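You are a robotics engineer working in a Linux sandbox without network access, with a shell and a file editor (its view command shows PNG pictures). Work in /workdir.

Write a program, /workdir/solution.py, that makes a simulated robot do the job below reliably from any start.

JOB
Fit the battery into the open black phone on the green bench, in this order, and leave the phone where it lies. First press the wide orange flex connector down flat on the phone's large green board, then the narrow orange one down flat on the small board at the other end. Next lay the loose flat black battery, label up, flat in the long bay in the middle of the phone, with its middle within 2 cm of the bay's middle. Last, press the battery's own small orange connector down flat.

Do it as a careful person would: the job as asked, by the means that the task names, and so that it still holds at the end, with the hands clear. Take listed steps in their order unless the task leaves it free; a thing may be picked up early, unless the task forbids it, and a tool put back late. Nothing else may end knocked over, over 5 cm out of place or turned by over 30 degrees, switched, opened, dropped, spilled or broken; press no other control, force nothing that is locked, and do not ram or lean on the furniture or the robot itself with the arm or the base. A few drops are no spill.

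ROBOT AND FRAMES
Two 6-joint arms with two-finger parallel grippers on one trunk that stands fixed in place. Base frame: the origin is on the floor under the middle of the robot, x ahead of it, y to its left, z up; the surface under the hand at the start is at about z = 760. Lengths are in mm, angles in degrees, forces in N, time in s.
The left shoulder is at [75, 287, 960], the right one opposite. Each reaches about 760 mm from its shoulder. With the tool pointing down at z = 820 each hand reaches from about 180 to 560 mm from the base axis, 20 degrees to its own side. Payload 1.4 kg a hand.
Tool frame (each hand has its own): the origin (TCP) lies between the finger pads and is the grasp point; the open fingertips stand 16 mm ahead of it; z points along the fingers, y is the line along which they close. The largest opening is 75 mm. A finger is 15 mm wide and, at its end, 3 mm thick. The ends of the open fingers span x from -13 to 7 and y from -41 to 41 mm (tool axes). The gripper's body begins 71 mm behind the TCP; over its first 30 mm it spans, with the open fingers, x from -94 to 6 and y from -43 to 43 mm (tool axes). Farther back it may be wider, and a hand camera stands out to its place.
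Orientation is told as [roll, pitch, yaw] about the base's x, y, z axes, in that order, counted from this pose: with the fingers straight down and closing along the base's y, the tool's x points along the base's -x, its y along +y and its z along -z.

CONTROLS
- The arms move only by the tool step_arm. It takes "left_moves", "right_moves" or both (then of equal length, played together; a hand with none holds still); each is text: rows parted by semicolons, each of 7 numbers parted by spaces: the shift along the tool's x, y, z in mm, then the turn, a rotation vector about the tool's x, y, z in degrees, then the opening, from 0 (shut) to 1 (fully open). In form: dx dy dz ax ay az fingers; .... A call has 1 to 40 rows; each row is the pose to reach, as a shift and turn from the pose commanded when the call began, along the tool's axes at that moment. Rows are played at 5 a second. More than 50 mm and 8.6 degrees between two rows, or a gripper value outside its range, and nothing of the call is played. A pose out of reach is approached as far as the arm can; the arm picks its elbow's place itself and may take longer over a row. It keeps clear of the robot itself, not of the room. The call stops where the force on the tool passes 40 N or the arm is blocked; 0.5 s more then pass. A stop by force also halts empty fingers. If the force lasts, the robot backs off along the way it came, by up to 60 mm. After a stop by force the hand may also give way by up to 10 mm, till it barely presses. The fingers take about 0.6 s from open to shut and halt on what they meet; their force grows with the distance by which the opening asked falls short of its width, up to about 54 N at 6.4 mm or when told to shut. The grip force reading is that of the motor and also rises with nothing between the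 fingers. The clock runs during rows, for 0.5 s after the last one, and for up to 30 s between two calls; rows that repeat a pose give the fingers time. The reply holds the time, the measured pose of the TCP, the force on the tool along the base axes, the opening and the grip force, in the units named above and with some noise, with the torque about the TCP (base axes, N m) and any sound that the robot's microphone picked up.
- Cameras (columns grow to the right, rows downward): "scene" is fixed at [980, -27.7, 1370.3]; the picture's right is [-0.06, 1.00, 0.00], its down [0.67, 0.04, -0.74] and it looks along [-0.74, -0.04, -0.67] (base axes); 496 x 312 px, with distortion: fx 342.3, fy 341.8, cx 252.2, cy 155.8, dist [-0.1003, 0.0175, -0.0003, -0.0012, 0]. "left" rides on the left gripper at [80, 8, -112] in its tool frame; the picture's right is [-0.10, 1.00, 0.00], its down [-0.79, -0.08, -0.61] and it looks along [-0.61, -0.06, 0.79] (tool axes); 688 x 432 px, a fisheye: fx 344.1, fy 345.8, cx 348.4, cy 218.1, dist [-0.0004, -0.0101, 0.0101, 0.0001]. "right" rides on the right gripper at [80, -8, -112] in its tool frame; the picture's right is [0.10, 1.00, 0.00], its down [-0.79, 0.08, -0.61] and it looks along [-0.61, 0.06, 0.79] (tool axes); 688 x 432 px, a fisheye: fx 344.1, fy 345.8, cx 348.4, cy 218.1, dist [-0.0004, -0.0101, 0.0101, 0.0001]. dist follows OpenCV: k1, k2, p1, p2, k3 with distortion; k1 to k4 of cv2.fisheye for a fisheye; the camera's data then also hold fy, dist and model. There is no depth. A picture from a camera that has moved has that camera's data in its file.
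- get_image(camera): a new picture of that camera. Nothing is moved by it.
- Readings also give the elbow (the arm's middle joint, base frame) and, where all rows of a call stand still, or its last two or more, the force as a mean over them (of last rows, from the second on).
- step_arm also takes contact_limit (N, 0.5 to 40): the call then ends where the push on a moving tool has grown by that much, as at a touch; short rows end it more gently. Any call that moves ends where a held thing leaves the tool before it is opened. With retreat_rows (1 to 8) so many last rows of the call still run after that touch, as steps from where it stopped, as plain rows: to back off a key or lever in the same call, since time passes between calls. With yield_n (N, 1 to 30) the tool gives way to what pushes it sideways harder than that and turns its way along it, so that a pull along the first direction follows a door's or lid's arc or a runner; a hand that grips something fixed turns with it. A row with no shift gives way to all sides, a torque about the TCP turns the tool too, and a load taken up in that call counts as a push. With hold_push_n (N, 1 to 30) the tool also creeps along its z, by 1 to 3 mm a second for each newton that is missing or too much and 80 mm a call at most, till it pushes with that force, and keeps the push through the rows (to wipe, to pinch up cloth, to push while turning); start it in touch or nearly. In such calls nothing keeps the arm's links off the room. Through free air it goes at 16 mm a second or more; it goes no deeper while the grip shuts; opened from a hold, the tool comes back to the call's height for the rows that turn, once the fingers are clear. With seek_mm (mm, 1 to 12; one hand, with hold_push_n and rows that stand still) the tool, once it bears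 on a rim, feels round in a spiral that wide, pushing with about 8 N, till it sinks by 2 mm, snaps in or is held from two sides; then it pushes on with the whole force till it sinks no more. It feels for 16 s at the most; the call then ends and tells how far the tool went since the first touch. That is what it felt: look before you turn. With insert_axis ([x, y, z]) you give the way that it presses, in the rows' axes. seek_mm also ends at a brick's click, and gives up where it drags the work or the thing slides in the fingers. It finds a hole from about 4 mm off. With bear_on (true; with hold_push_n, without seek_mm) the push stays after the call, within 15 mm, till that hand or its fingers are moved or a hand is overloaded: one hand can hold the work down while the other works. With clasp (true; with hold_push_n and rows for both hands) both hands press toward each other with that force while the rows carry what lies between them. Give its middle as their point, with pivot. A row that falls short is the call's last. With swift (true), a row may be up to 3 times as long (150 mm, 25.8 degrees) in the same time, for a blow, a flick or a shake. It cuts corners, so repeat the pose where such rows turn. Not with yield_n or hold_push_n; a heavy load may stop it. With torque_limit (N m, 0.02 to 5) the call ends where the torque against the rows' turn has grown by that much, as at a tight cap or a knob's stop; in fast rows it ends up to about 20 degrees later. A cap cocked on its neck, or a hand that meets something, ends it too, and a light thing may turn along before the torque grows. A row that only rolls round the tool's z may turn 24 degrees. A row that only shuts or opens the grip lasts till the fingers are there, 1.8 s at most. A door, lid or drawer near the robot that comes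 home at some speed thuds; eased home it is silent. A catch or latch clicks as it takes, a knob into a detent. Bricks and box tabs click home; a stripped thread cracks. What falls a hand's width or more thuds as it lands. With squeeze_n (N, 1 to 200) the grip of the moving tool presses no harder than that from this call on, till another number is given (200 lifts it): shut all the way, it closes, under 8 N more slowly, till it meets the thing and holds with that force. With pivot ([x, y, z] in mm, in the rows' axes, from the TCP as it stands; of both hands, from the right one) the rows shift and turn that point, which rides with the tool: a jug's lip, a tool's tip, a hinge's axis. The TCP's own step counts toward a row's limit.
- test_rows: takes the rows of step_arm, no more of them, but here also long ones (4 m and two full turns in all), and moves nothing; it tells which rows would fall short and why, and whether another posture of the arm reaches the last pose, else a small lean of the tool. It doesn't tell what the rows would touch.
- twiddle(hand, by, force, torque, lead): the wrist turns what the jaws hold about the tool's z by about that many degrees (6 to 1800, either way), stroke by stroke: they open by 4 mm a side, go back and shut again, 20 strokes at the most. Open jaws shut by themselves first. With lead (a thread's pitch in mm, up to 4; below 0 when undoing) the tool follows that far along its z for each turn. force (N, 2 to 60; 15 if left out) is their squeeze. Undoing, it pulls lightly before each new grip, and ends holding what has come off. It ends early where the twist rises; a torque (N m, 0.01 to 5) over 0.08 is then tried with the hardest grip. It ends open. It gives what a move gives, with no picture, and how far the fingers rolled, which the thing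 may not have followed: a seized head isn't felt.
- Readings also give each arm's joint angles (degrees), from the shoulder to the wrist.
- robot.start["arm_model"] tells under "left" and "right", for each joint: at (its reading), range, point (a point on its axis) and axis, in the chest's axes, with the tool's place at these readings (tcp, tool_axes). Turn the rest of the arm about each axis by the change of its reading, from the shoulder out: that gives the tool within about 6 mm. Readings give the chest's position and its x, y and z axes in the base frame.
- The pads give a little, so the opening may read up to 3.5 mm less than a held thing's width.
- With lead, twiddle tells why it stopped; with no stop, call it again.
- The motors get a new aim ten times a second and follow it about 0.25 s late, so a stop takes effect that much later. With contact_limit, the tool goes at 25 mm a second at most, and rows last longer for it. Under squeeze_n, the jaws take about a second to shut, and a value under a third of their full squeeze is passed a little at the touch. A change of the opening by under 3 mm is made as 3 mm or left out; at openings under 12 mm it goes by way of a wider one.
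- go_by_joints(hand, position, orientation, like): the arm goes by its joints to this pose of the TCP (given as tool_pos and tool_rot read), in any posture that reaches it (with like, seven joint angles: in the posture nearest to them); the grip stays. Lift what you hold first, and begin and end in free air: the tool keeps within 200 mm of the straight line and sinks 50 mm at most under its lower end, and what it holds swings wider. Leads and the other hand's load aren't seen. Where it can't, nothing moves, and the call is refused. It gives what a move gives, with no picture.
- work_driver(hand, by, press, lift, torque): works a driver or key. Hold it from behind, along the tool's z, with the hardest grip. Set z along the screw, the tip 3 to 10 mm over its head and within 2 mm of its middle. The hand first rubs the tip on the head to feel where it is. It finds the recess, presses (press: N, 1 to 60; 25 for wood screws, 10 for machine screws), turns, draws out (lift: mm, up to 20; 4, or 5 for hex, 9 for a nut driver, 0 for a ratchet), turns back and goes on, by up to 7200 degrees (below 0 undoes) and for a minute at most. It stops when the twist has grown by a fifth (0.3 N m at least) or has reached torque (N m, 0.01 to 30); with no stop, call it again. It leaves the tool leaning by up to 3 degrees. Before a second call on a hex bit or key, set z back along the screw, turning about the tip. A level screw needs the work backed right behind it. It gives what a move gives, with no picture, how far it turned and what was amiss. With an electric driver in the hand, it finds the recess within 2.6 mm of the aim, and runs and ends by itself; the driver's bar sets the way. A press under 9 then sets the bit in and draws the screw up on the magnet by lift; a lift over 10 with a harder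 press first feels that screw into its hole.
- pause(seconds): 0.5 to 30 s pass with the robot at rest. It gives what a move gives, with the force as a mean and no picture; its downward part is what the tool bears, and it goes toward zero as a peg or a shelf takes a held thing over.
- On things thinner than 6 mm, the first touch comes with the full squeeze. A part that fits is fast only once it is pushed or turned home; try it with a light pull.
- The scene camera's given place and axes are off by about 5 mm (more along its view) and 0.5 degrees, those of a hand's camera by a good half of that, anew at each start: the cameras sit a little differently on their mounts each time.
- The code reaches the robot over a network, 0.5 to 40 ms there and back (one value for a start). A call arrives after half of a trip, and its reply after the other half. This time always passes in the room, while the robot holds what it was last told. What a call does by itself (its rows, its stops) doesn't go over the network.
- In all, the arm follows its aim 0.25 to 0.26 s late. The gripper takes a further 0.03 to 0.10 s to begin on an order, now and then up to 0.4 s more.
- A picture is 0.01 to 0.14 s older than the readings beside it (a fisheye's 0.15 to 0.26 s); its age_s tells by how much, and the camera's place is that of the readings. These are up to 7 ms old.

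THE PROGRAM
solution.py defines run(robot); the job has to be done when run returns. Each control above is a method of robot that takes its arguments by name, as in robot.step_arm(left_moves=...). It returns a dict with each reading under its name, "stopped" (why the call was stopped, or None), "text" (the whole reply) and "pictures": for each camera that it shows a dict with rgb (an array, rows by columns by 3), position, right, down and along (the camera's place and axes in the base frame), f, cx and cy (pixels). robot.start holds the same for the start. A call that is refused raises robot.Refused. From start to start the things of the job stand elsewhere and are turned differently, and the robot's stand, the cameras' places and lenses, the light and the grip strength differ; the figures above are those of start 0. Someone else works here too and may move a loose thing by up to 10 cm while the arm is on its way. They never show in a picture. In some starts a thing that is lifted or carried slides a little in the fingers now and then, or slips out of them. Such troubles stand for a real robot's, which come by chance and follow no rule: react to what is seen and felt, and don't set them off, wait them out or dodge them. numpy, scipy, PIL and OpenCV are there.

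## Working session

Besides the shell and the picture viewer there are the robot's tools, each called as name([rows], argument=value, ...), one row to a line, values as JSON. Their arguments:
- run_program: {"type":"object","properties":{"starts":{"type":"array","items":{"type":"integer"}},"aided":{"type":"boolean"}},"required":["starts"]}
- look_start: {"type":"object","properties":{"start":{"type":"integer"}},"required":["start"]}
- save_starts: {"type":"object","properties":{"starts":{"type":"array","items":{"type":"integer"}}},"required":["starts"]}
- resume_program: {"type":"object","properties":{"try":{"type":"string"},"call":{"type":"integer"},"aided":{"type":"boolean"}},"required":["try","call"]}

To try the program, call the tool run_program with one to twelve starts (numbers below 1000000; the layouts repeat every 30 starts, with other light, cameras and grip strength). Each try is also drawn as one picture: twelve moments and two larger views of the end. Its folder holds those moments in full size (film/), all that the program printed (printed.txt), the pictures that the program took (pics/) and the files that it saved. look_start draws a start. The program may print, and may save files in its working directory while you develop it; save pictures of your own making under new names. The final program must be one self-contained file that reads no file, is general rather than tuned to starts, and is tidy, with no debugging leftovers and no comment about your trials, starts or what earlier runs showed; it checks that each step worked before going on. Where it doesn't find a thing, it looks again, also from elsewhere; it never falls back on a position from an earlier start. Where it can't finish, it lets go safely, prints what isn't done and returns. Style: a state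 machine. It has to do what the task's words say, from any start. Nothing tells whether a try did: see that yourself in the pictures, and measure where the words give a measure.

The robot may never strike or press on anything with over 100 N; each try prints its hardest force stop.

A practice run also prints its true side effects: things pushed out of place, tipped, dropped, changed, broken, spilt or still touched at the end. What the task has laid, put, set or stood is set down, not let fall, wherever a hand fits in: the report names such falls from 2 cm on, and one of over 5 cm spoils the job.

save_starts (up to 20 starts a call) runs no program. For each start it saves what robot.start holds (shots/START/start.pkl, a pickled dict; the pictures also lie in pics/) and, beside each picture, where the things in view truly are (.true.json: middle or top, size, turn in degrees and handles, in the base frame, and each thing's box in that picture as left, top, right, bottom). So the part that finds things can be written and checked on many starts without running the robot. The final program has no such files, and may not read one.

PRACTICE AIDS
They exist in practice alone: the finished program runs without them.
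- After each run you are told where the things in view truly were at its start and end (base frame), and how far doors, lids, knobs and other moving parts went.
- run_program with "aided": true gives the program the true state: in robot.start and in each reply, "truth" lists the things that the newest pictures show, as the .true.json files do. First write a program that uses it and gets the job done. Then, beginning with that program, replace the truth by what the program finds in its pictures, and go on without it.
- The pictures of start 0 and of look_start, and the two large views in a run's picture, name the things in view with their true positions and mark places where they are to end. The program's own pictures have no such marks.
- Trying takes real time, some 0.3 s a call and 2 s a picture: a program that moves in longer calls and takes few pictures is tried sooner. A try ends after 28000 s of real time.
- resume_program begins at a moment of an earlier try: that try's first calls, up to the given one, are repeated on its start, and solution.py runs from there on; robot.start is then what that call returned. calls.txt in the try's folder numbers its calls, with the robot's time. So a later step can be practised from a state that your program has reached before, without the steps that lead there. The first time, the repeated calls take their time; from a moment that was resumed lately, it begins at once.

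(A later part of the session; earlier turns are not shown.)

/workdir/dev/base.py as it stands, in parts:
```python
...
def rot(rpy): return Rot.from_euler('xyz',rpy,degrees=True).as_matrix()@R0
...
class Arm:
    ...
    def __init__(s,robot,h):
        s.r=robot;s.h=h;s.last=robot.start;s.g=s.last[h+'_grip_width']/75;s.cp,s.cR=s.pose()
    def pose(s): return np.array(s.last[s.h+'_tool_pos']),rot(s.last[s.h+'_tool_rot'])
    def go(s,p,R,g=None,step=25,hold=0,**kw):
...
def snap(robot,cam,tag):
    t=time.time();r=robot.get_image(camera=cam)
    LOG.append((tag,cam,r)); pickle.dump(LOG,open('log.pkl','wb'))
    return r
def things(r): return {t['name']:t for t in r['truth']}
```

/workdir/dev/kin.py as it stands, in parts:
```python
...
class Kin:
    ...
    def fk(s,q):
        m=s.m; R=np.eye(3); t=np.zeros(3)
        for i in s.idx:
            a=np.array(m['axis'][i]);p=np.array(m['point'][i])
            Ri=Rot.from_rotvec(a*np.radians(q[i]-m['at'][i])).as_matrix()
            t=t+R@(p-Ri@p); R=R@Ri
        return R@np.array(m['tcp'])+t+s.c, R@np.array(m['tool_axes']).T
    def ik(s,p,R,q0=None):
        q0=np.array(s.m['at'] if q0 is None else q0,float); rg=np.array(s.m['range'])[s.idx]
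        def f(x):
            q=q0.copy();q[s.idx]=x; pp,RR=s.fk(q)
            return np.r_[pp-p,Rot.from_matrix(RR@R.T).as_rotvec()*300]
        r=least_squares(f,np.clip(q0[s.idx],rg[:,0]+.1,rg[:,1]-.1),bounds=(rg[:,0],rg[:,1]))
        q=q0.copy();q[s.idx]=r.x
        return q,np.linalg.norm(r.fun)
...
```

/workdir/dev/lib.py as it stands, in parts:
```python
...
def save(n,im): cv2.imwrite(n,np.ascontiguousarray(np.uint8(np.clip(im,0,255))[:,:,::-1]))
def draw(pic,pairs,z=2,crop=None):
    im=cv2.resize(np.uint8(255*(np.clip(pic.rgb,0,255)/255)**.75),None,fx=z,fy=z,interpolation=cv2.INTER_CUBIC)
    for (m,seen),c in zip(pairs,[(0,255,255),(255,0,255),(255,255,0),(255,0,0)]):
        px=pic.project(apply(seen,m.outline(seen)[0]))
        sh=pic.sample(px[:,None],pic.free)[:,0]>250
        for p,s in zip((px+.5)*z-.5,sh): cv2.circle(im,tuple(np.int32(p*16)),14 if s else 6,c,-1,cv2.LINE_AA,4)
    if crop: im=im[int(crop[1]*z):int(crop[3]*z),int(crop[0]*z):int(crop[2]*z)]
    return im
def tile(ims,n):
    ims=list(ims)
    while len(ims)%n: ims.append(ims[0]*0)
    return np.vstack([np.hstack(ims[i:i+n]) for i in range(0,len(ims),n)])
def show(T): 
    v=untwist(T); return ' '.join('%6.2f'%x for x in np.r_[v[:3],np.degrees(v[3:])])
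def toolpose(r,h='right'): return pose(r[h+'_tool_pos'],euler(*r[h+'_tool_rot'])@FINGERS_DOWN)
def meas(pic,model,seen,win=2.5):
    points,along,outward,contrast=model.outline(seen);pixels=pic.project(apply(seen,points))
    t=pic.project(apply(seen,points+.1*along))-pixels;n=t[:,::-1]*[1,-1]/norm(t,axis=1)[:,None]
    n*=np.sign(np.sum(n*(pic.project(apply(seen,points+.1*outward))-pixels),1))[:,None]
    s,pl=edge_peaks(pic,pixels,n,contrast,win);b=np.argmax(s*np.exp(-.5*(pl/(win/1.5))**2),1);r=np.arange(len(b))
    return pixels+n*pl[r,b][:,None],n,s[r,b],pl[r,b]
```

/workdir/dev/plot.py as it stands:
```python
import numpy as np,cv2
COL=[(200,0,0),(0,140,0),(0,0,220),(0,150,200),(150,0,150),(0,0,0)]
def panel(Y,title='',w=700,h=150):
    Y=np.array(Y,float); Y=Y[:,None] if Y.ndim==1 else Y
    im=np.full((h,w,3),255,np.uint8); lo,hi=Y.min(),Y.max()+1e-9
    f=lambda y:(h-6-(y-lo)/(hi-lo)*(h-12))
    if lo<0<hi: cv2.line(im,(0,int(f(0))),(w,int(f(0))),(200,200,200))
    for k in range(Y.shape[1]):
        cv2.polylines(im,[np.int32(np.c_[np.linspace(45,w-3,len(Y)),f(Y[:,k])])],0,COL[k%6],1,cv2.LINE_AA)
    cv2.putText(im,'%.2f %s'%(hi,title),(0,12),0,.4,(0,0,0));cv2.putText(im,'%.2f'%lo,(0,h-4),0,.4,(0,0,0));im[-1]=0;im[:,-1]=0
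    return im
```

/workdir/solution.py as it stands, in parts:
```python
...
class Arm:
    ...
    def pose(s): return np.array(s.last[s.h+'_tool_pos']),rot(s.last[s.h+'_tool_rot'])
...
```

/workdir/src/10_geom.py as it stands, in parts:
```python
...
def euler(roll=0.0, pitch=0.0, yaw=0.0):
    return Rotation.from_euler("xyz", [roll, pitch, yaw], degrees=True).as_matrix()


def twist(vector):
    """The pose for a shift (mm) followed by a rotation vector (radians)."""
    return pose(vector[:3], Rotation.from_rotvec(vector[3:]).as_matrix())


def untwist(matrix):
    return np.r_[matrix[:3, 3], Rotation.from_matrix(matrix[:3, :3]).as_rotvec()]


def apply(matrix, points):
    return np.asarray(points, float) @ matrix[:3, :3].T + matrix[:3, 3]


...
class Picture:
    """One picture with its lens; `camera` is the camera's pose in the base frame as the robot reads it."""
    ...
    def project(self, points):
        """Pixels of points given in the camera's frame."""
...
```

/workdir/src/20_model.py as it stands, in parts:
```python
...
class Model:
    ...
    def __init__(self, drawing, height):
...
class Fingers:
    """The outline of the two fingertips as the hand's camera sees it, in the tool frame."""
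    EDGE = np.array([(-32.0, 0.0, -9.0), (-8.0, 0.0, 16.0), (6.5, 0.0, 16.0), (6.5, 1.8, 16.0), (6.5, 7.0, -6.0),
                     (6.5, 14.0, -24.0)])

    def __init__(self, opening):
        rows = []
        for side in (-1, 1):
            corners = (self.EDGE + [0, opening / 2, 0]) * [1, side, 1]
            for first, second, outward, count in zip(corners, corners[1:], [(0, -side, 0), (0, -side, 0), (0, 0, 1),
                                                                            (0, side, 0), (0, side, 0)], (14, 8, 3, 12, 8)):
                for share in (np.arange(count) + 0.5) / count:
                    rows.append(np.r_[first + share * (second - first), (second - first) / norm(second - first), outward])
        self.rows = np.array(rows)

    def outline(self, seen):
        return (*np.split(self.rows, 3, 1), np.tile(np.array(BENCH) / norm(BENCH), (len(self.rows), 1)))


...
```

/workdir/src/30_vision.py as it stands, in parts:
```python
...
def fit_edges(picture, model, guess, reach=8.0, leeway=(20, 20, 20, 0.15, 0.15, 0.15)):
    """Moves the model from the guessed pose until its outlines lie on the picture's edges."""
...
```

View /workdir/dev/a.png

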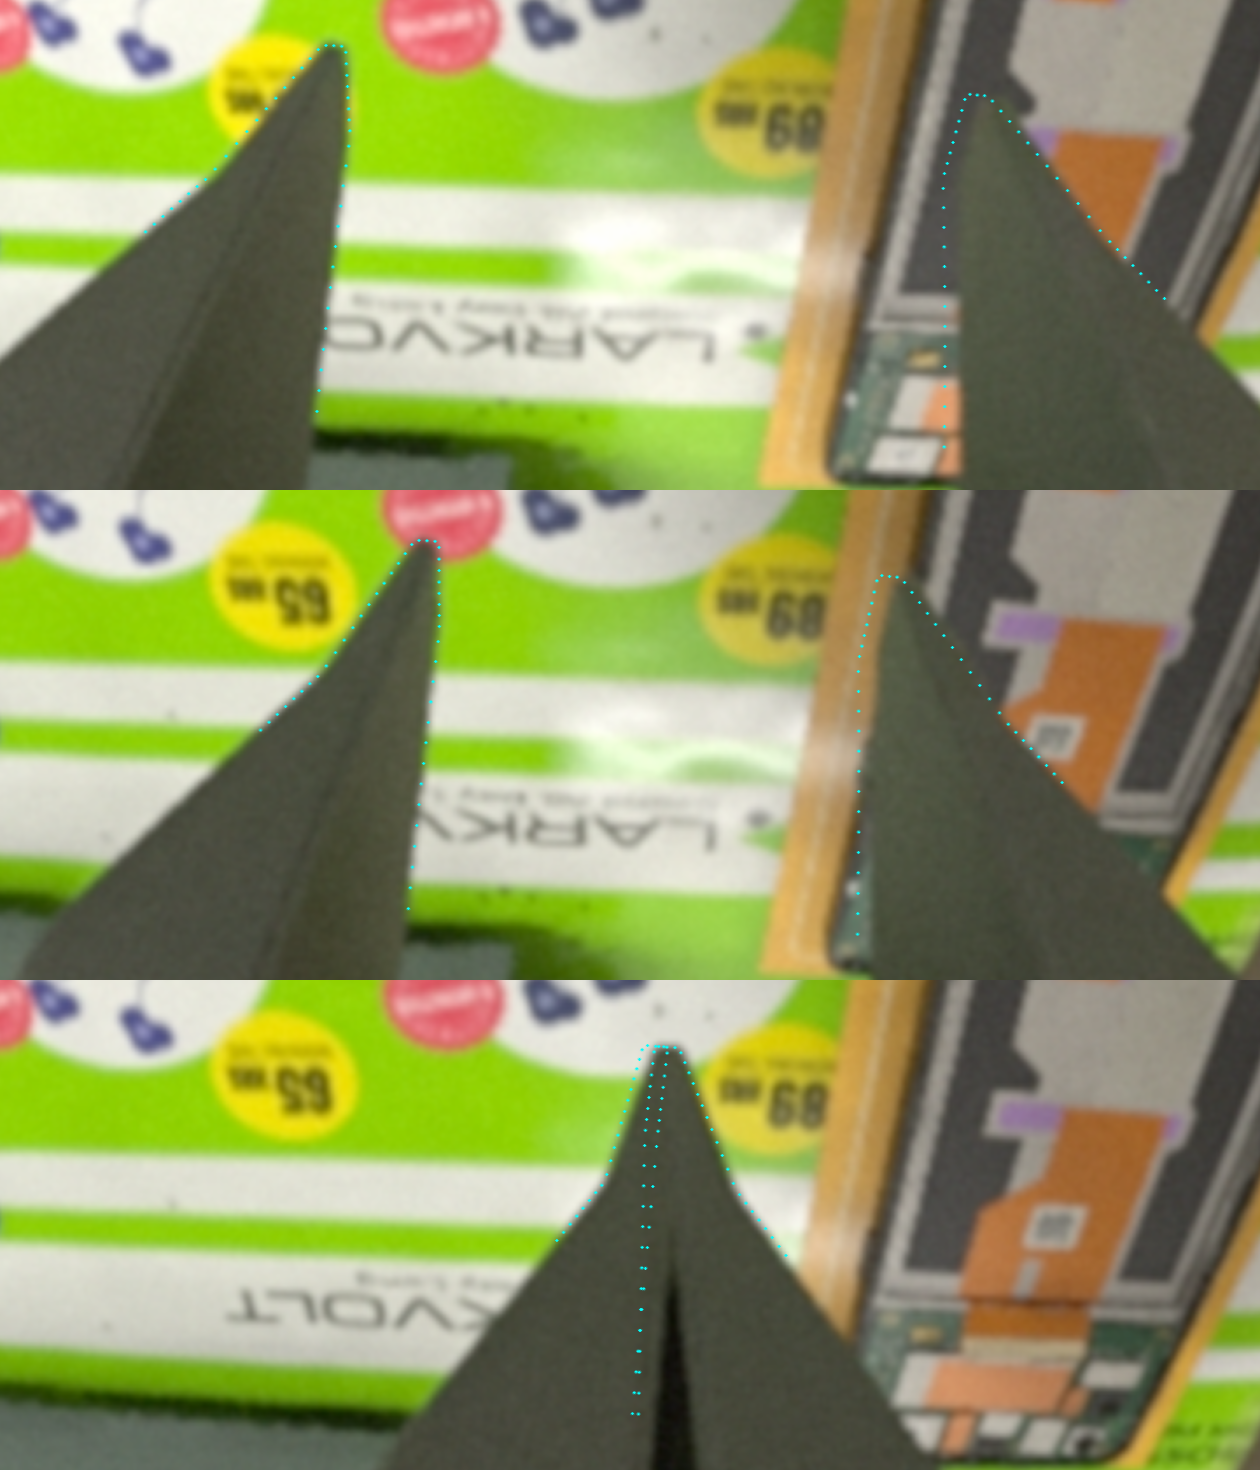

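```bash
cd /workdir; cat dev/base.py > solution.py; cat >> solution.py <<'E'
def run(robot):
    T=things(robot.start); ph=np.array(T['open black phone']['centre']); b=np.array(T['phone battery']['centre'])
    u=np.array([.719,.695,0]); v=np.array([-.695,.719,0]); z=np.array([0,0,1.])
    A=Arm(robot,'right'); B=Arm(robot,'left')
    B.go([250,300,1000],rot([0,0,0]))
    p=ph-70*u-130*v+50*z
    A.go(p+100*z,rot([0,0,44]));A.go(p,rot([0,0,44]),hold=2)
    for g in [1,.8,.4,0]:
        A.go(p,rot([0,0,44]),g,hold=4); r=snap(robot,'right',('g',A.last['right_grip_width'],A.last))
    for k,(du,dv,dz,r,g) in enumerate([(-20,0,70,[0,0,44],0),(35,0,25,[0,-15,44],0),(-70,-10,25,[0,-15,44],0),(-14,0,30,[0,-30,44],1),(-14,0,30,[0,-42,44],1)]):
        A.go(ph+du*u+dv*v+dz*z,rot(r),g,hold=3); snap(robot,'right',('ph',A.last['right_grip_width'],A.last))
E
```

```text
(no output)
```

run_program(starts=[8,14,19], aided=true)

```text
start 8: the program crashed; ended at 0 s after 1 calls; force stops 0; side effects: none; picture: runs/006_start8/film.png
truly, at the start (base frame, mm): wide flex connector middle [429.0, -107.0, 770.0], turned to 24.1 degrees (shut 0.0, open 100.0); narrow flex connector middle [362.0, -184.0, 770.0], turned to 22.0 degrees (shut 0.0, open 100.0); phone battery middle [513.0, 31.0, 762.0], turned -135.0 degrees; open black phone middle [402.0, -131.0, 766.0], turned -136.0 degrees; charging board middle [346.0, -176.0, 767.0], turned -136.0 degrees; antenna lead middle [215.0, -228.0, 761.0]; insulating tape roll middle [306.0, -332.0, 768.0], turned -135.0 degrees; packed screen guard middle [404.0, -129.0, 761.0], turned -136.0 degrees; pry stick middle [309.0, -367.0, 762.0], turned -29.0 degrees; main board middle [442.0, -93.0, 768.0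], turned -138.0 degrees; screw tray middle [233.0, -380.0, 769.0], turned -135.0 degrees; station power switch middle [556.0, -132.0, 859.0], turned to -11.0 degrees (shut -11.0, open 11.0); USB plug middle [410.0, 187.0, 745.0], turned -47.0 degrees; phone charger middle [442.0, 217.0, 745.0], turned -47.0 degrees; air dial middle [549.0, -127.0, 800.0], turned to 135.0 degrees (shut 0.0, open 270.0); charger socket switch middle [415.0, 266.0, 739.0], turned to 11.0 degrees (shut -11.0, open 11.0)
truly, at the end (base frame, mm): wide flex connector middle [429.0, -107.0, 770.0], turned to 24.1 degrees (shut 0.0, open 100.0); narrow flex connector middle [362.0, -184.0, 770.0], turned to 22.0 degrees (shut 0.0, open 100.0); phone battery middle [513.0, 31.0, 762.0], turned -135.0 degrees; open black phone middle [402.0, -131.0, 766.0], turned -136.0 degrees; charging board middle [346.0, -176.0, 767.0], turned -136.0 degrees; antenna lead middle [215.0, -228.0, 761.0]; insulating tape roll middle [306.0, -332.0, 768.0], turned -135.0 degrees; packed screen guard middle [404.0, -129.0, 761.0], turned -136.0 degrees; pry stick middle [309.0, -367.0, 762.0], turned -29.0 degrees; main board middle [442.0, -93.0, 768.0], turned -138.0 degrees; screw tray middle [233.0, -380.0, 769.0], turned -135.0 degrees; station power switch middle [556.0, -132.0, 859.0], turned to -11.0 degrees (shut -11.0, open 11.0); USB plug middle [410.0, 187.0, 745.0], turned -47.0 degrees; phone charger middle [442.0, 217.0, 745.0], turned -47.0 degrees; air dial middle [549.0, -127.0, 800.0], turned to 135.0 degrees (shut 0.0, open 270.0); charger socket switch middle [415.0, 266.0, 739.0], turned to 11.0 degrees (shut -11.0, open 11.0)
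truly, parts that move: wide flex connector turns from 0 (shut) to 100 (open) degrees: 24.1 at the start, 24.1 to 24.1 on the way, 24.1 at the end; narrow flex connector turns from 0 (shut) to 100 (open) degrees: 22 at the start, 22 to 22 on the way, 22 at the end; station power switch turns from -11 (shut) to 11 (open) degrees: -11 at the start, -11 to -11 on the way, -11 at the end; air dial turns from 0 (shut) to 270 (open) degrees: 135 at the start, 135 to 135 on the way, 135 at the end; charger socket switch turns from -11 (shut) to 11 (open) degrees: 11 at the start, 11 to 11 on the way, 11 at the end
Traceback (most recent call last):
  File "solution.py", line 31, in run
    B.go([250,300,1000],rot([0,0,0]))
    ~~~~^^^^^^^^^^^^^^^^^^^^^^^^^^^^^
  File "solution.py", line 16, in go
    s.last=s.r.step_arm(**{s.h+'_moves':';'.join(' '.join('%.3f'%x for x in r) for r in rows)},**kw)
           ~~~~~~~~~~~~^^^^^^^^^^^^^^^^^^^^^^^^^^^^^^^^^^^^^^^^^^^^^^^^^^^^^^^^^^^^^^^^^^^^^^^^^^^^^
Refused: 1.001 is not a number from 0 to 1

start 14: the program ran to its end; ended at 23 s after 21 calls; force stops 0; side effects: phone was pushed out of place; picture: runs/006_start14/film.png
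truly, at the start (base frame, mm): wide flex connector middle [500.0, -36.0, 770.0], turned to 24.1 degrees (shut 0.0, open 100.0); narrow flex connector middle [432.0, -113.0, 770.0], turned to 22.0 degrees (shut 0.0, open 100.0); phone battery middle [581.0, 113.0, 762.0], turned -135.0 degrees; open black phone middle [473.0, -61.0, 766.0], turned -136.0 degrees; antenna lead middle [286.0, -157.0, 761.0]; charging board middle [417.0, -106.0, 767.0], turned -136.0 degrees; packed screen guard middle [475.0, -59.0, 761.0], turned -136.0 degrees; insulating tape roll middle [376.0, -261.0, 768.0], turned -135.0 degrees; pry stick middle [379.0, -297.0, 762.0], turned -29.0 degrees; main board middle [513.0, -22.0, 768.0], turned -138.0 degrees; screw tray middle [303.0, -310.0, 769.0], turned -135.0 degrees; station power switch middle [627.0, -61.0, 859.0], turned to -11.0 degrees (shut -11.0, open 11.0); air dial middle [619.0, -57.0, 800.0], turned to 135.0 degrees (shut 0.0, open 270.0); cross-head precision screwdriver middle [370.0, -406.0, 767.0], turned -140.0 degrees; opening pick middle [293.0, -405.0, 761.0], turned -135.0 degrees; star precision screwdriver middle [393.0, -434.0, 767.0], turned -136.0 degrees
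truly, at the end (base frame, mm): wide flex connector middle [535.0, 5.0, 769.0], turned to 12.8 degrees (shut 0.0, open 100.0); narrow flex connector middle [459.0, -66.0, 768.0], turned to 1.6 degrees (shut 0.0, open 100.0); phone battery middle [581.0, 113.0, 762.0], turned -135.0 degrees; open black phone middle [505.0, -17.0, 766.0], turned -142.0 degrees; charging board middle [445.0, -56.0, 767.0], turned -142.0 degrees; packed screen guard middle [474.0, -58.0, 761.0], turned -137.0 degrees; front camera module middle [437.0, -154.0, 762.0], turned -136.0 degrees; main board middle [549.0, 17.0, 768.0], turned -144.0 degrees; air dial middle [619.0, -57.0, 800.0], turned to 135.0 degrees (shut 0.0, open 270.0); station power switch middle [627.0, -61.0, 859.0], turned to -11.0 degrees (shut -11.0, open 11.0); antenna lead middle [286.0, -157.0, 761.0]; heat dial middle [654.0, -22.0, 800.0], turned to 135.0 degrees (shut 0.0, open 270.0); insulating tape roll middle [376.0, -261.0, 768.0], turned -135.0 degrees; pry stick middle [379.0, -297.0, 762.0], turned -29.0 degrees; back cover middle [626.0, -286.0, 761.0], turned -132.0 degrees; screw tray middle [303.0, -310.0, 769.0], turned -135.0 degrees
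truly, parts that move: wide flex connector turns from 0 (shut) to 100 (open) degrees: 24.1 at the start, 10.7 to 24.1 on the way, 12.8 at the end; narrow flex connector turns from 0 (shut) to 100 (open) degrees: 22 at the start, 1.2 to 22 on the way, 1.6 at the end; station power switch turns from -11 (shut) to 11 (open) degrees: -11 at the start, -11 to -11 on the way, -11 at the end; air dial turns from 0 (shut) to 270 (open) degrees: 135 at the start, 135 to 135 on the way, 135 at the end; spare socket switch turns from -11 (shut) to 11 (open) degrees: -11 at the start, -11 to -11 on the way, -11 at the end; heat dial turns from 0 (shut) to 270 (open) degrees: 135 at the start, 135 to 135 on the way, 135 at the end; tweezer arm turns from 0 (shut) to 4 (open) degrees: -0 at the start, -0 to -0 on the way, -0 at the end; battery connector turns from 0 (shut) to 100 (open) degrees: 55 at the start, 55 to 55 on the way, 55 at the end

start 19: the program ran to its end; ended at 23 s after 21 calls; force stops 0; side effects: none; picture: runs/006_start19/film.png
truly, at the start (base frame, mm): wide flex connector middle [465.0, -142.0, 770.0], turned to 24.1 degrees (shut 0.0, open 100.0); narrow flex connector middle [397.0, -219.0, 770.0], turned to 22.0 degrees (shut 0.0, open 100.0); phone battery middle [563.0, -27.0, 762.0], turned -135.0 degrees; open black phone middle [437.0, -167.0, 766.0], turned -136.0 degrees; front camera module middle [402.0, -260.0, 762.0], turned -135.0 degrees; charging board middle [382.0, -212.0, 767.0], turned -136.0 degrees; insulating tape roll middle [341.0, -367.0, 768.0], turned -135.0 degrees; antenna lead middle [251.0, -263.0, 761.0]; pry stick middle [344.0, -403.0, 762.0], turned -29.0 degrees; packed screen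 guard middle [440.0, -165.0, 761.0], turned -136.0 degrees; screw tray middle [268.0, -416.0, 769.0], turned -135.0 degrees; USB plug middle [446.0, 152.0, 745.0], turned -47.0 degrees; main board middle [478.0, -128.0, 768.0], turned -138.0 degrees; phone charger middle [478.0, 182.0, 745.0], turned -47.0 degrees; cross-head precision screwdriver middle [335.0, -512.0, 767.0], turned -140.0 degrees; station power switch middle [591.0, -167.0, 859.0], turned to -11.0 degrees (shut -11.0, open 11.0)
truly, at the end (base frame, mm): wide flex connector middle [465.0, -142.0, 770.0], turned to 24.1 degrees (shut 0.0, open 100.0); narrow flex connector middle [397.0, -219.0, 770.0], turned to 22.0 degrees (shut 0.0, open 100.0); phone battery middle [563.0, -27.0, 762.0], turned -135.0 degrees; open black phone middle [437.0, -167.0, 766.0], turned -136.0 degrees; packed screen guard middle [440.0, -165.0, 761.0], turned -136.0 degrees; charging board middle [382.0, -212.0, 767.0], turned -136.0 degrees; main board middle [478.0, -128.0, 768.0], turned -138.0 degrees; front camera module middle [402.0, -260.0, 762.0], turned -135.0 degrees; air dial middle [584.0, -163.0, 800.0], turned to 135.0 degrees (shut 0.0, open 270.0); station power switch middle [591.0, -167.0, 859.0], turned to -11.0 degrees (shut -11.0, open 11.0); antenna lead middle [251.0, -263.0, 761.0]; insulating tape roll middle [341.0, -367.0, 768.0], turned -135.0 degrees; pry stick middle [344.0, -403.0, 762.0], turned -29.0 degrees; back cover middle [590.0, -392.0, 761.0], turned -132.0 degrees; screw tray middle [268.0, -416.0, 769.0], turned -135.0 degrees; hot air station middle [723.0, -211.0, 844.0], turned -135.0 degrees
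truly, parts that move: wide flex connector turns from 0 (shut) to 100 (open) degrees: 24.1 at the start, 24.1 to 24.1 on the way, 24.1 at the end; narrow flex connector turns from 0 (shut) to 100 (open) degrees: 22 at the start, 22 to 22 on the way, 22 at the end; station power switch turns from -11 (shut) to 11 (open) degrees: -11 at the start, -11 to -11 on the way, -11 at the end; air dial turns from 0 (shut) to 270 (open) degrees: 135 at the start, 135 to 135 on the way, 135 at the end; tweezer arm turns from 0 (shut) to 4 (open) degrees: -0 at the start, -0 to -0 on the way, -0 at the end; heat dial turns from 0 (shut) to 270 (open) degrees: 135 at the start, 135 to 135 on the way, 135 at the end; spare socket switch turns from -11 (shut) to 11 (open) degrees: -11 at the start, -11 to -11 on the way, -11 at the end; battery connector turns from 0 (shut) to 100 (open) degrees: 55 at the start, 55 to 55 on the way, 55 at the end
```

```bash
cd /workdir; sed -i "s#s.g=s.last\[h+'_grip_width'\]/75#s.g=1#" dev/base.py; cat > dev/t3.py <<'E'
exec(open('dev/lib.py').read())
from scipy.optimize import least_squares
S=[]
for run in ['006_start14','006_start19','005_start7']:
    L=pickle.load(open(f'runs/{run}/log.pkl','rb'))
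    S.append([(Picture(r['pictures'][c]),t[1]) for t,c,r in (L[:4] if run[2]=='6' else L[2:4])])
    if run[2]=='6':
        for t,c,r in L[::3]: print(show(inv(toolpose(t[2]))@Picture(r['pictures'][c]).camera))
        nom=inv(Picture(r['pictures'][c]).camera)@toolpose(t[2])
E0=np.array([(-32.0, 0.5, -9.0), (-7.0, 0.0, 16.0), (6.5, 0.0, 16.0), (6.5, 1.8, 16.0), (6.5, 6.0, -12.0),(6.5, 12.0, -26.0)])
def shape(x):
    e=E0.copy();e[0,0]+=x[0];e[0,1]+=x[1];e[1,0]+=x[2];e[1:3,1]+=x[3];e[3,1]+=x[4];e[4,1]+=x[5];e[4,2]+=x[6];e[5,1]+=x[7];e[4,0]+=x[8];e[5,0]+=x[8]*1.5+x[9]*0;return e
x=np.zeros(10+6*len(S));Fingers.EDGE=E0
for k,s in enumerate(S): x[10+6*k:16+6*k]=untwist(inv(nom)@fit_edges(s[0][0],Fingers(s[0][1]),nom,14,(4,4,4,.006,.006,.006)).seen)
for win in [10,8,6,4,3,2,2]:
    Fingers.EDGE=shape(x);M=[[meas(p,Fingers(w),nom@twist(x[10+6*k:16+6*k]),win) for p,w in s] for k,s in enumerate(S)]
    def res(x):
        Fingers.EDGE=shape(x);o=[]
        for k,pics in enumerate(S):
          for (p,w),(q,n,s,_) in zip(pics,M[k]):
            r=np.sum((p.project(apply(nom@twist(x[10+6*k:16+6*k]),Fingers(w).rows[:,:3]))-q)*n,1)*(s>8)
            if w<1: r=r*(np.tile(np.arange(45),2)>=22)
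            o.append(r)
          o.append(x[10+6*k:16+6*k]/[10,10,10,.01,.01,.01])
        return np.r_[np.concatenate(o),x[:10]/20]
    r=least_squares(res,x,loss='soft_l1',f_scale=.3);x=r.x;print(np.median(np.abs(r.fun[r.fun!=0])))
print(np.round(shape(x),2).tolist(),np.round(x[10:].reshape(-1,6),3));Fingers.EDGE=shape(x)
save('dev/a.png',tile([draw(S[k][i][0],[(Fingers(S[k][i][1]),nom@twist(x[10+6*k:16+6*k]))],3.5,(160,150,520,280)) for k,i in [(0,0),(1,1),(1,3)]],1))
o=[]
for s in range(30):
    st=pickle.load(open(f'shots/{s}/start.pkl','rb'));p=Picture(st['pictures']['right'])
    f=fit_edges(p,Fingers(75),nom,14,(4,4,4,.006,.006,.006));o.append(np.r_[untwist(inv(nom)@f.seen),f.share])
print(np.median(o,0),np.std(o,0),np.array(o)[[14,19,7],:3])
E
python3 dev/t3.py
```

```text
 80.52  -8.42 -111.69 -30.58 -27.74  81.15
 80.21  -8.63 -111.81 -30.54 -27.75  81.18
 80.28  -8.67 -112.00 -30.63 -27.75  81.15
 79.42  -8.09 -111.71 -30.41 -27.71  81.14
 79.51  -8.32 -111.74 -30.49 -27.70  81.17
 79.88  -8.09 -111.77 -30.41 -27.79  81.13
0.3306278501520096
0.30665890950687974
0.3077567670099234
0.30053966766057744
0.2953690794136457
0.2918876822357662
0.2980345062980122
[[-30.28, 0.65, -9.0], [-6.53, -0.44, 16.0], [6.5, -0.44, 16.0], [6.5, 1.94, 16.0], [7.67, 6.2, -11.96], [8.25, 11.57, -26.0]] [[ 1.5900e-01 -2.4330e+00 -3.7230e+00  0.0000e+00  1.0000e-03 -7.0000e-03]
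 [ 6.4260e+00 -1.5860e+00 -5.6150e+00 -5.0000e-03  5.0000e-03 -2.0000e-03]
 [ 8.2000e+00 -1.1590e+00 -1.1966e+01 -1.0000e-03 -2.0000e-03 -8.0000e-03]]
[ 8.12537844e-01 -7.81044742e-01 -2.96050784e+00 -6.72031086e-04
  4.56222984e-03 -1.32280625e-03  9.33333333e-01] [2.26722095e+00 1.61414038e+00 3.19583656e+00 2.31955800e-03
 2.16924627e-03 1.95711707e-03 6.92394505e-02] [[-0.02744956 -2.2896114  -3.28838021]
 [ 6.16538893 -1.51914943 -5.35039432]
 [ 6.61154389 -0.82657796 -9.63372653]]
```

View /workdir/dev/a.png

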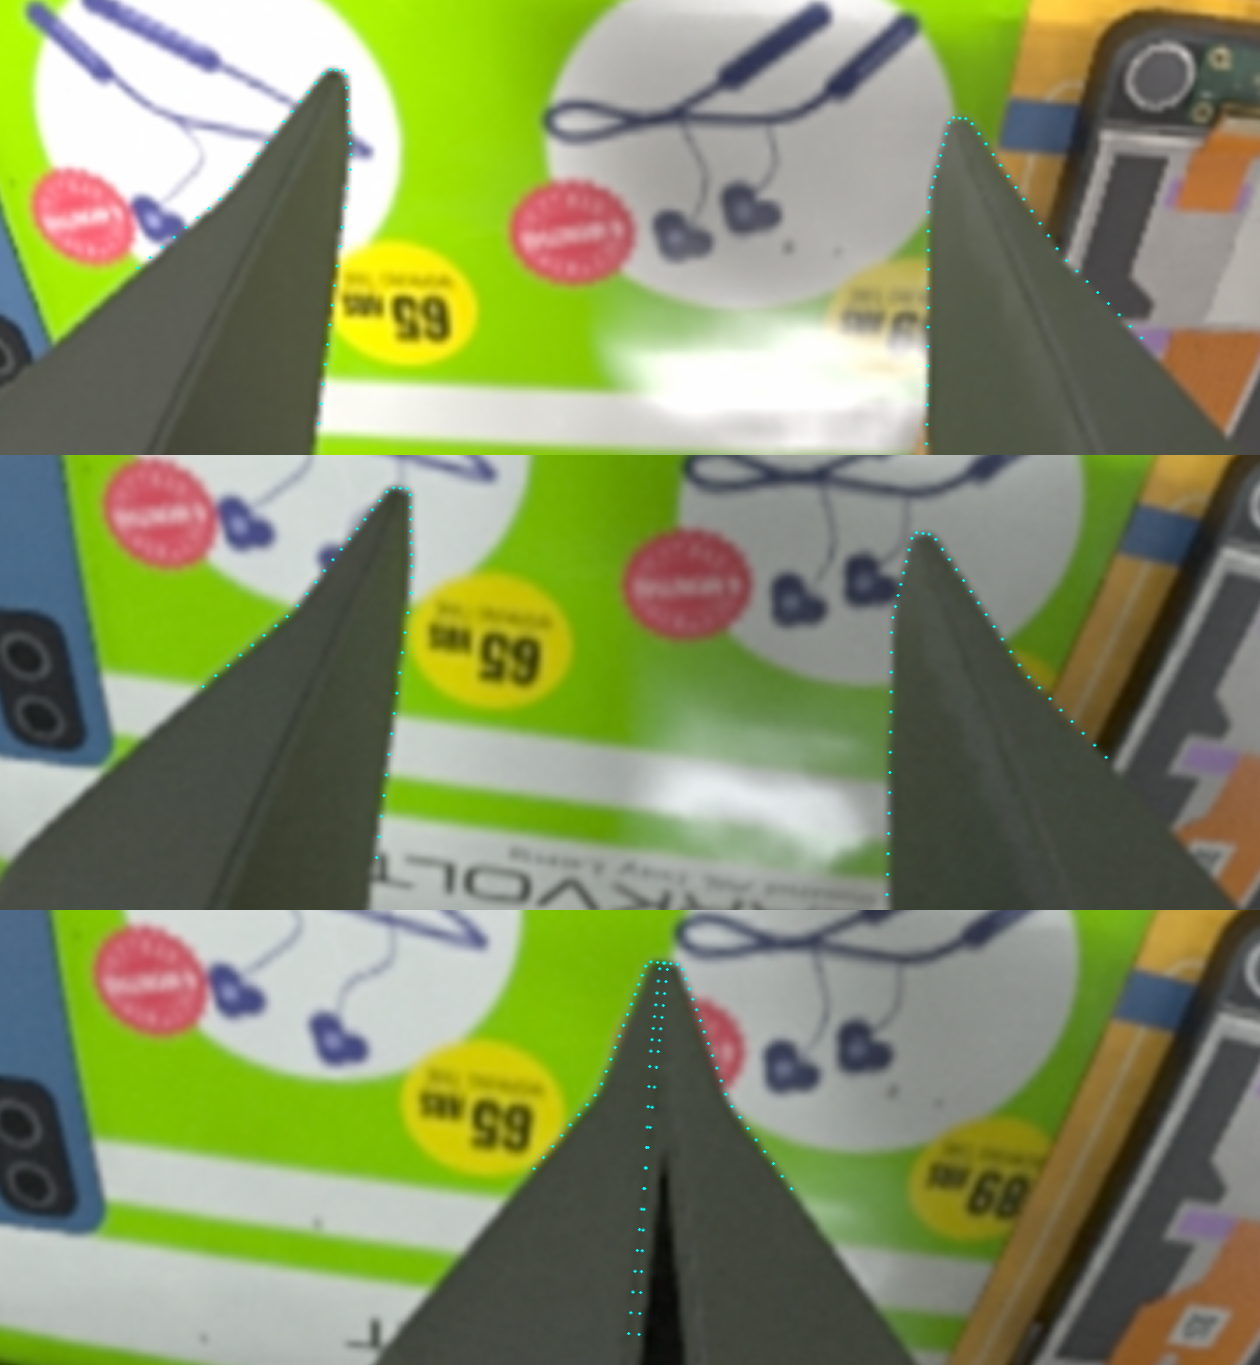

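```bash
cd /workdir; python3 - <<'E'
s=open('src/20_model.py').read()
a=s.index("    EDGE = np.array");b=s.index("    def __init__(self, opening)")
s=s[:a]+'''    EDGE = np.array([(-30.3, 0.65, -9.0), (-6.5, -0.4, 16.0), (6.5, -0.4, 16.0), (6.5, 1.9, 16.0),
                     (7.7, 6.2, -12.0), (8.2, 11.6, -26.0)])

'''+s[b:]
open('src/20_model.py','w').write(s)
E
cat > dev/fr3.py <<'E'
import sys;sys.path.insert(0,'dev')
from kin import *
m,D=pickle.load(open(sys.argv[1],'rb'))
K=Kin(m['right']);E=[];np.set_printoptions(suppress=True,precision=2,linewidth=200)
for n,(tag,p,R,r) in enumerate(D):
    q=np.array(r['right_joint angles']); pp,RR=K.fk(q);E.append(Rot.from_matrix(RR@rot(r['right_tool_rot']).T).as_rotvec(degrees=True))
    qc,_=K.ik(p,R,q)
    if 2<n<42: print(tag,qc[K.idx],(q-qc)[K.idx])
print(np.mean(E,0),np.std(E,0))
E
python3 dev/fr3.py runs/004_start5/fric.pkl
```

```text
still [34.71 39.14 91.34 49.51 90.   -9.29] [-0.31 -0.44 -0.54  0.49 -0.1  -0.01]
still [34.71 39.14 91.34 49.51 90.   -9.29] [-0.31 -0.44 -0.54  0.49 -0.1  -0.01]
(0, 'u') [34.75 39.43 90.83 49.73 90.   -9.25] [-0.35 -0.43 -0.03  0.27 -0.1  -0.05]
(0, 'u') [34.78 39.73 90.31 49.95 90.   -9.22] [-0.28 -0.33 -0.01  0.15 -0.1  -0.08]
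(0, 'u') [34.81 40.03 89.8  50.17 90.   -9.19] [-0.21 -0.63  0.3  -0.07 -0.1  -0.11]
(0, 'u') [34.85 40.32 89.27 50.4  90.   -9.16] [-0.15 -0.42  0.23 -0.2  -0.1  -0.14]
(0, 'u') [34.88 40.62 88.75 50.62 90.   -9.12] [-0.18 -0.32 -0.05 -0.02 -0.1  -0.18]
(0, 'u') [34.91 40.92 88.22 50.85 90.   -9.09] [-0.21 -0.52  0.48 -0.25 -0.1  -0.21]
(0, 'u') [34.94 41.23 87.69 51.08 90.   -9.06] [-0.14 -0.53  0.31 -0.18 -0.1  -0.14]
(0, 'u') [34.98 41.53 87.15 51.31 90.   -9.03] [-0.18 -0.63  0.35 -0.11 -0.1  -0.27]
(0, 'u') [34.94 41.23 87.69 51.08 90.   -9.06] [-0.14 -0.33 -0.09  0.02 -0.1  -0.24]
(0, 'u') [34.91 40.92 88.22 50.85 90.   -9.09] [-0.11 -0.02 -0.12  0.15 -0.1  -0.21]
(0, 'u') [34.88 40.62 88.75 50.62 90.   -9.12] [-0.08  0.28 -0.15  0.08 -0.1  -0.18]
(0, 'u') [34.85 40.32 89.27 50.4  90.   -9.16] [-0.15  0.48 -0.17  0.2  -0.1  -0.14]
(0, 'u') [34.81 40.03 89.8  50.17 90.   -9.19] [-0.11  0.77 -0.2   0.03 -0.1  -0.11]
(0, 'u') [34.78 39.73 90.31 49.95 90.   -9.22] [ 0.02  0.97 -0.21  0.05 -0.1  -0.08]
(0, 'u') [34.75 39.43 90.83 49.73 90.   -9.25] [-0.05  0.87 -0.13  0.17 -0.1  -0.05]
(0, 'u') [34.71 39.14 91.34 49.51 90.   -9.29] [-0.01  1.06 -0.34  0.29 -0.1  -0.01]
(0, 'u') [34.68 38.85 91.85 49.3  90.   -9.32] [ 0.02  1.15 -0.55  0.4  -0.1   0.02]
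(0, 'u') [34.64 38.55 92.36 49.08 90.   -9.36] [ 0.06  1.05 -0.56  0.42 -0.1   0.06]
(0, 'u') [34.61 38.26 92.86 48.87 90.   -9.39] [-0.01  1.04 -0.46  0.43 -0.1   0.09]
(0, 'u') [34.58 37.97 93.36 48.66 90.   -9.43] [ 0.12  1.03 -0.66  0.54 -0.1   0.13]
(0, 'u') [34.54 37.68 93.86 48.45 90.   -9.46] [ 0.06  0.92 -0.36  0.45 -0.1   0.16]
(0, 'u') [34.51 37.4  94.36 48.24 90.   -9.5 ] [ 0.19  0.7  -0.16  0.26 -0.1   0.2 ]
(0, 'u') [34.47 37.11 94.85 48.04 90.   -9.53] [ 0.13  0.89 -0.45  0.46 -0.1   0.13]
(0, 'u') [34.43 36.82 95.34 47.83 90.   -9.57] [ 0.07  0.88 -0.34  0.37 -0.1   0.17]
(0, 'u') [34.47 37.11 94.85 48.04 90.   -9.53] [ 0.13  0.59  0.15  0.16 -0.1   0.13]
(0, 'u') [34.51 37.4  94.36 48.24 90.   -9.5 ] [ 0.09  0.4   0.14  0.06 -0.1   0.1 ]
(0, 'u') [34.54 37.68 93.86 48.45 90.   -9.46] [ 0.06  0.12  0.14 -0.05 -0.1   0.06]
(0, 'u') [34.58 37.97 93.36 48.66 90.   -9.43] [ 0.02 -0.17  0.24 -0.16 -0.1   0.03]
(0, 'u') [34.61 38.26 92.86 48.87 90.   -9.39] [-0.01 -0.46  0.44 -0.27 -0.1  -0.01]
(0, 'u') [34.64 38.55 92.36 49.08 90.   -9.36] [-0.04 -0.25  0.04 -0.08 -0.1  -0.04]
(0, 'u') [34.68 38.85 91.85 49.3  90.   -9.32] [-0.08 -0.65  0.55 -0.3  -0.1  -0.08]
(0, 'u') [34.71 39.14 91.34 49.51 90.   -9.29] [-0.01 -0.44  0.26 -0.11 -0.1  -0.11]
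(0, 'v') [34.92 39.09 91.43 49.48 90.   -9.08] [-0.12 -0.49  0.17 -0.08 -0.1  -0.22]
(0, 'v') [35.12 39.04 91.51 49.44 90.   -8.88] [-0.22 -0.44  0.09 -0.14 -0.1  -0.32]
(0, 'v') [35.33 39.   91.59 49.41 90.   -8.67] [-0.43 -0.4   0.01 -0.11 -0.1  -0.53]
(0, 'v') [35.54 38.95 91.66 49.38 90.   -8.46] [-0.34 -0.25 -0.06 -0.08 -0.1  -0.44]
(0, 'v') [35.74 38.91 91.74 49.35 90.   -8.26] [-0.24 -0.31 -0.14 -0.05 -0.1  -0.44]
[-0.01 -0.   -0.  ] [0.04 0.05 0.05]
```

```bash
cd /workdir; cat > src/40_arm.py <<'E'
# ---------------------------------------------------------------- the arm

JOINTS = [0, 1, 3, 4, 5, 6]


class Arm:
    """One arm: its kinematics, the pose it reads and the pose it was last told to take."""

    def __init__(self, robot, side):
        self.robot, self.side = robot, side
        model = robot.start["arm_model"][side]
        self.rest = np.array(model["at"])[JOINTS]
        self.limits = np.array(model["range"])[JOINTS]
        self.axes = np.array(model["axis"])[JOINTS]
        self.pivots = np.array(model["point"])[JOINTS]
        self.chest = pose(robot.start["chest position"], np.transpose(robot.start["chest axes"]))
        self.rest_tool = pose(model["tcp"], Rotation.from_matrix(np.transpose(model["tool_axes"])).as_matrix())
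        self.grip = 1.0
        self.read(robot.start)
        self.command = self.tool

    def read(self, reply):
        self.reply = reply
        self.tool = pose(reply[self.side + "_tool_pos"], euler(*reply[self.side + "_tool_rot"]) @ FINGERS_DOWN)
        self.joints = np.array(reply[self.side + "_joint angles"])[JOINTS]
        self.opening = reply[self.side + "_grip_width"]
        self.force = np.array(reply[self.side + "_ft_force"])

    def forward(self, joints):
        """The tool's pose at these joint angles, and its motion (mm, radians) per degree of each joint."""
        link, axes, pivots = self.chest, [], []
        for axis, pivot, angle in zip(self.axes, self.pivots, np.radians(joints - self.rest)):
            axes.append(link[:3, :3] @ axis)
            pivots.append(apply(link, pivot))
            turn = Rotation.from_rotvec(axis * angle).as_matrix()
            link = link @ pose(pivot - turn @ pivot, turn)
        tool = link @ self.rest_tool
        return tool, np.radians(np.c_[np.cross(axes, tool[:3, 3] - pivots), axes].T)

    def inverse(self, goal):
        """The joint angles for this pose near the present ones, or None where it is out of reach."""
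        joints, scale = self.joints.copy(), np.array([1, 1, 1, 250, 250, 250])
        for _ in range(40):
            tool, jacobian = self.forward(joints)
            turn = Rotation.from_matrix(goal[:3, :3] @ tool[:3, :3].T).as_rotvec()
            error = np.r_[goal[:3, 3] - tool[:3, 3], turn] * scale
            if norm(error) < 0.01:
                return joints
            jacobian = jacobian * scale[:, None]
            step = np.linalg.solve(jacobian.T @ jacobian + 0.003 * np.eye(6), jacobian.T @ error)
            joints = np.clip(joints + step / max(1.0, np.abs(step).max() / 12), *self.limits.T)
        return None

    def play(self, poses, grip=None, **options):
        """Plays the poses as rows."""
        self.grip = self.grip if grip is None else grip
        rows = []
        for goal in poses:
            step = untwist(inv(self.command) @ goal)
            rows.append(" ".join(f"{value:.3f}" for value in (*step[:3], *np.degrees(step[3:]), self.grip)))
        self.read(self.robot.step_arm(**{self.side + "_moves": "; ".join(rows)}, **options))
        self.command = poses[-1]

    def line(self, goal, pace=25.0, start=None):
        """Rows from the commanded pose to the goal, at most `pace` mm apart."""
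        start = self.command if start is None else start
        step = untwist(inv(start) @ goal)
        count = int(max(norm(step[:3]) / pace, np.degrees(norm(step[3:])) / min(pace / 4, 7))) + 1
        return [start @ twist(step * (index + 1) / count) for index in range(count)]
E
cat > dev/build.sh <<'E'
#!/bin/bash
cd /workdir; : > solution.py
for f in src/[0-9]*.py "$@"; do cat $f >> solution.py; printf '\n\n' >> solution.py; done
python3 - <<'P'
import re
s=open('/workdir/solution.py').read()
s=re.sub(r'\n{4,}','\n\n\n',s).rstrip()+'\n'
open('/workdir/solution.py','w').write(s)
compile(s,'s','exec')
P
E
chmod +x dev/build.sh; cat > dev/x1.py <<'E'
import pickle
def run(robot):
    T={t['name']:t for t in robot.start['truth']}; ph=pose(T['open black phone']['centre'],euler(yaw=44))
    A=Arm(robot,'right');B=Arm(robot,'left');B.play(B.line(pose([250,300,1000],FINGERS_DOWN)))
    home=ph@pose([-10,0,70],euler(pitch=-30)@FINGERS_DOWN)
    A.play(A.line(home)+[home]*2);q0=A.inverse(home);D=[]
    def go(qs,tag):
        A.play([A.forward(q)[0] for q in qs]);D.append((tag,qs[-1],A.joints,A.tool,A.reply['clock']))
    for j in range(6):
        for x in list(np.arange(.1,1.9,.1))+list(np.arange(1.7,-.1,-.1)):
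            go([q0+np.eye(6)[j]*x],('step',j))
    rng=np.random.default_rng(0)
    dl=np.array([.35,.8,.5,.45,.4,.4])
    for amp,n in [(1.0,4),(1.5,6),(2.0,10),(1.5,12),(2.5,20)]:
        for k in range(8):
            q=q0+rng.uniform(-.7,.7,6)
            go([q+dl*(-1)**i*(amp+(.5-amp)*i/(n-1)) for i in range(n)]+[q],('dither',amp,n))
    for n in [1,4,10]:
        for k in range(8):
            a=q0+rng.uniform(-.7,.7,6);s=np.array([1,1,-1,1,1,1.])
            go([a-s*2.5]*2,('back',))
            go([a-s*2.5*(1-(i+1)/n) for i in range(n)],('ramp',n))
    pickle.dump((q0,D),open('fric.pkl','wb'))
E
dev/build.sh dev/x1.py
```

```text
(no output)
```

run_program(starts=[6], aided=true)

```text
start 6: the program crashed; ended at 234 s after 251 calls; force stops 0; side effects: none; picture: runs/007_start6/film.png
truly, at the start (base frame, mm): wide flex connector middle [465.0, -71.0, 770.0], turned to 24.1 degrees (shut 0.0, open 100.0); narrow flex connector middle [397.0, -148.0, 770.0], turned to 22.0 degrees (shut 0.0, open 100.0); phone battery middle [525.0, 14.0, 762.0], turned -135.0 degrees; open black phone middle [437.0, -96.0, 766.0], turned -136.0 degrees; battery connector middle [575.0, 31.0, 769.0], turned to 55.0 degrees (shut 0.0, open 100.0); insulating tape roll middle [341.0, -296.0, 768.0], turned -135.0 degrees; front camera module middle [402.0, -189.0, 762.0], turned -135.0 degrees; pry stick middle [344.0, -332.0, 762.0], turned -29.0 degrees; charging board middle [382.0, -141.0, 767.0], turned -136.0 degrees; USB plug middle [446.0, 223.0, 745.0], turned -47.0 degrees; screw tray middle [268.0, -345.0, 769.0], turned -135.0 degrees; antenna lead middle [251.0, -192.0, 761.0]; phone charger middle [478.0, 253.0, 745.0], turned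 -47.0 degrees; cross-head precision screwdriver middle [335.0, -441.0, 767.0], turned -140.0 degrees; packed screen guard middle [440.0, -94.0, 761.0], turned -136.0 degrees; star precision screwdriver middle [358.0, -469.0, 767.0], turned -136.0 degrees
truly, at the end (base frame, mm): wide flex connector middle [465.0, -71.0, 770.0], turned to 24.1 degrees (shut 0.0, open 100.0); narrow flex connector middle [397.0, -148.0, 770.0], turned to 22.0 degrees (shut 0.0, open 100.0); phone battery middle [525.0, 14.0, 762.0], turned -135.0 degrees; open black phone middle [437.0, -96.0, 766.0], turned -136.0 degrees; battery connector middle [575.0, 31.0, 769.0], turned to 55.0 degrees (shut 0.0, open 100.0); packed screen guard middle [440.0, -94.0, 761.0], turned -136.0 degrees; charging board middle [382.0, -141.0, 767.0], turned -136.0 degrees; main board middle [478.0, -57.0, 768.0], turned -138.0 degrees; front camera module middle [402.0, -189.0, 762.0], turned -135.0 degrees; air dial middle [584.0, -92.0, 800.0], turned to 135.0 degrees (shut 0.0, open 270.0); station power switch middle [591.0, -96.0, 859.0], turned to -11.0 degrees (shut -11.0, open 11.0); heat dial middle [619.0, -57.0, 800.0], turned to 135.0 degrees (shut 0.0, open 270.0); antenna lead middle [251.0, -192.0, 761.0]; insulating tape roll middle [341.0, -296.0, 768.0], turned -135.0 degrees; pry stick middle [344.0, -332.0, 762.0], turned -29.0 degrees; back cover middle [590.0, -322.0, 761.0], turned -132.0 degrees
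truly, parts that move: wide flex connector turns from 0 (shut) to 100 (open) degrees: 24.1 at the start, 24.1 to 24.1 on the way, 24.1 at the end; narrow flex connector turns from 0 (shut) to 100 (open) degrees: 22 at the start, 22 to 22 on the way, 22 at the end; battery connector turns from 0 (shut) to 100 (open) degrees: 55 at the start, 55 to 55 on the way, 55 at the end; tweezer arm turns from 0 (shut) to 4 (open) degrees: -0 at the start, -0 to -0 on the way, -0 at the end; air dial turns from 0 (shut) to 270 (open) degrees: 135 at the start, 135 to 135 on the way, 135 at the end; station power switch turns from -11 (shut) to 11 (open) degrees: -11 at the start, -11 to -11 on the way, -11 at the end; heat dial turns from 0 (shut) to 270 (open) degrees: 135 at the start, 135 to 135 on the way, 135 at the end
Traceback (most recent call last):
  File "solution.py", line 416, in run
    go([q+dl*(-1)**i*(amp+(.5-amp)*i/(n-1)) for i in range(n)]+[q],('dither',amp,n))
    ~~^^^^^^^^^^^^^^^^^^^^^^^^^^^^^^^^^^^^^^^^^^^^^^^^^^^^^^^^^^^^^^^^^^^^^^^^^^^^^^
  File "solution.py", line 407, in go
    A.play([A.forward(q)[0] for q in qs]);D.append((tag,qs[-1],A.joints,A.tool,A.reply['clock']))
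    ~~~~~~^^^^^^^^^^^^^^^^^^^^^^^^^^^^^^^
  File "solution.py", line 389, in play
    self.read(self.robot.step_arm(**{self.side + "_moves": "; ".join(rows)}, **options))
              ~~~~~~~~~~~~~~~~~~~^^^^^^^^^^^^^^^^^^^^^^^^^^^^^^^^^^^^^^^^^^^^^^^^^^^^^^
Refused: row 2 steps farther than a row can; nothing moved
```

```bash
cd /workdir; cat > dev/fr4.py <<'E'
import sys;sys.path.insert(0,'dev')
from plot import *
import pickle,glob
np.set_printoptions(suppress=True,precision=2,linewidth=200)
q0,D=pickle.load(open(sorted(glob.glob('runs/*/fric.pkl'))[-1],'rb'))
S=[d for d in D if d[0][0]=='step']
cv2.imwrite('dev/a.png',np.vstack([panel([[d[1][j]-q0[j],d[2][j]-q0[j]] for d in S],str(j),1400,140) for j in range(6)]))
for tag in sorted(set(d[0] for d in D if d[0][0] in('dither','ramp'))):
    e=np.array([d[2]-d[1] for d in D if d[0]==tag]);print(tag,e.mean(0),e.std(0))
E
python3 dev/fr4.py
```

```text
Traceback (most recent call last):
  File "/workdir/dev/fr4.py", line 7, in <module>
    cv2.imwrite('dev/a.png',np.vstack([panel([[d[1][j]-q0[j],d[2][j]-q0[j]] for d in S],str(j),1400,140) for j in range(6)]))
                                       ~~~~~^^^^^^^^^^^^^^^^^^^^^^^^^^^^^^^^^^^^^^^^^^^^^^^^^^^^^^^^^^^^
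  File "/workdir/dev/plot.py", line 5, in panel
    im=np.full((h,w,3),255,np.uint8); lo,hi=Y.min(),Y.max()+1e-9
                                            ~~~~~^^
ValueError: zero-size array to reduction operation minimum which has no identity
```

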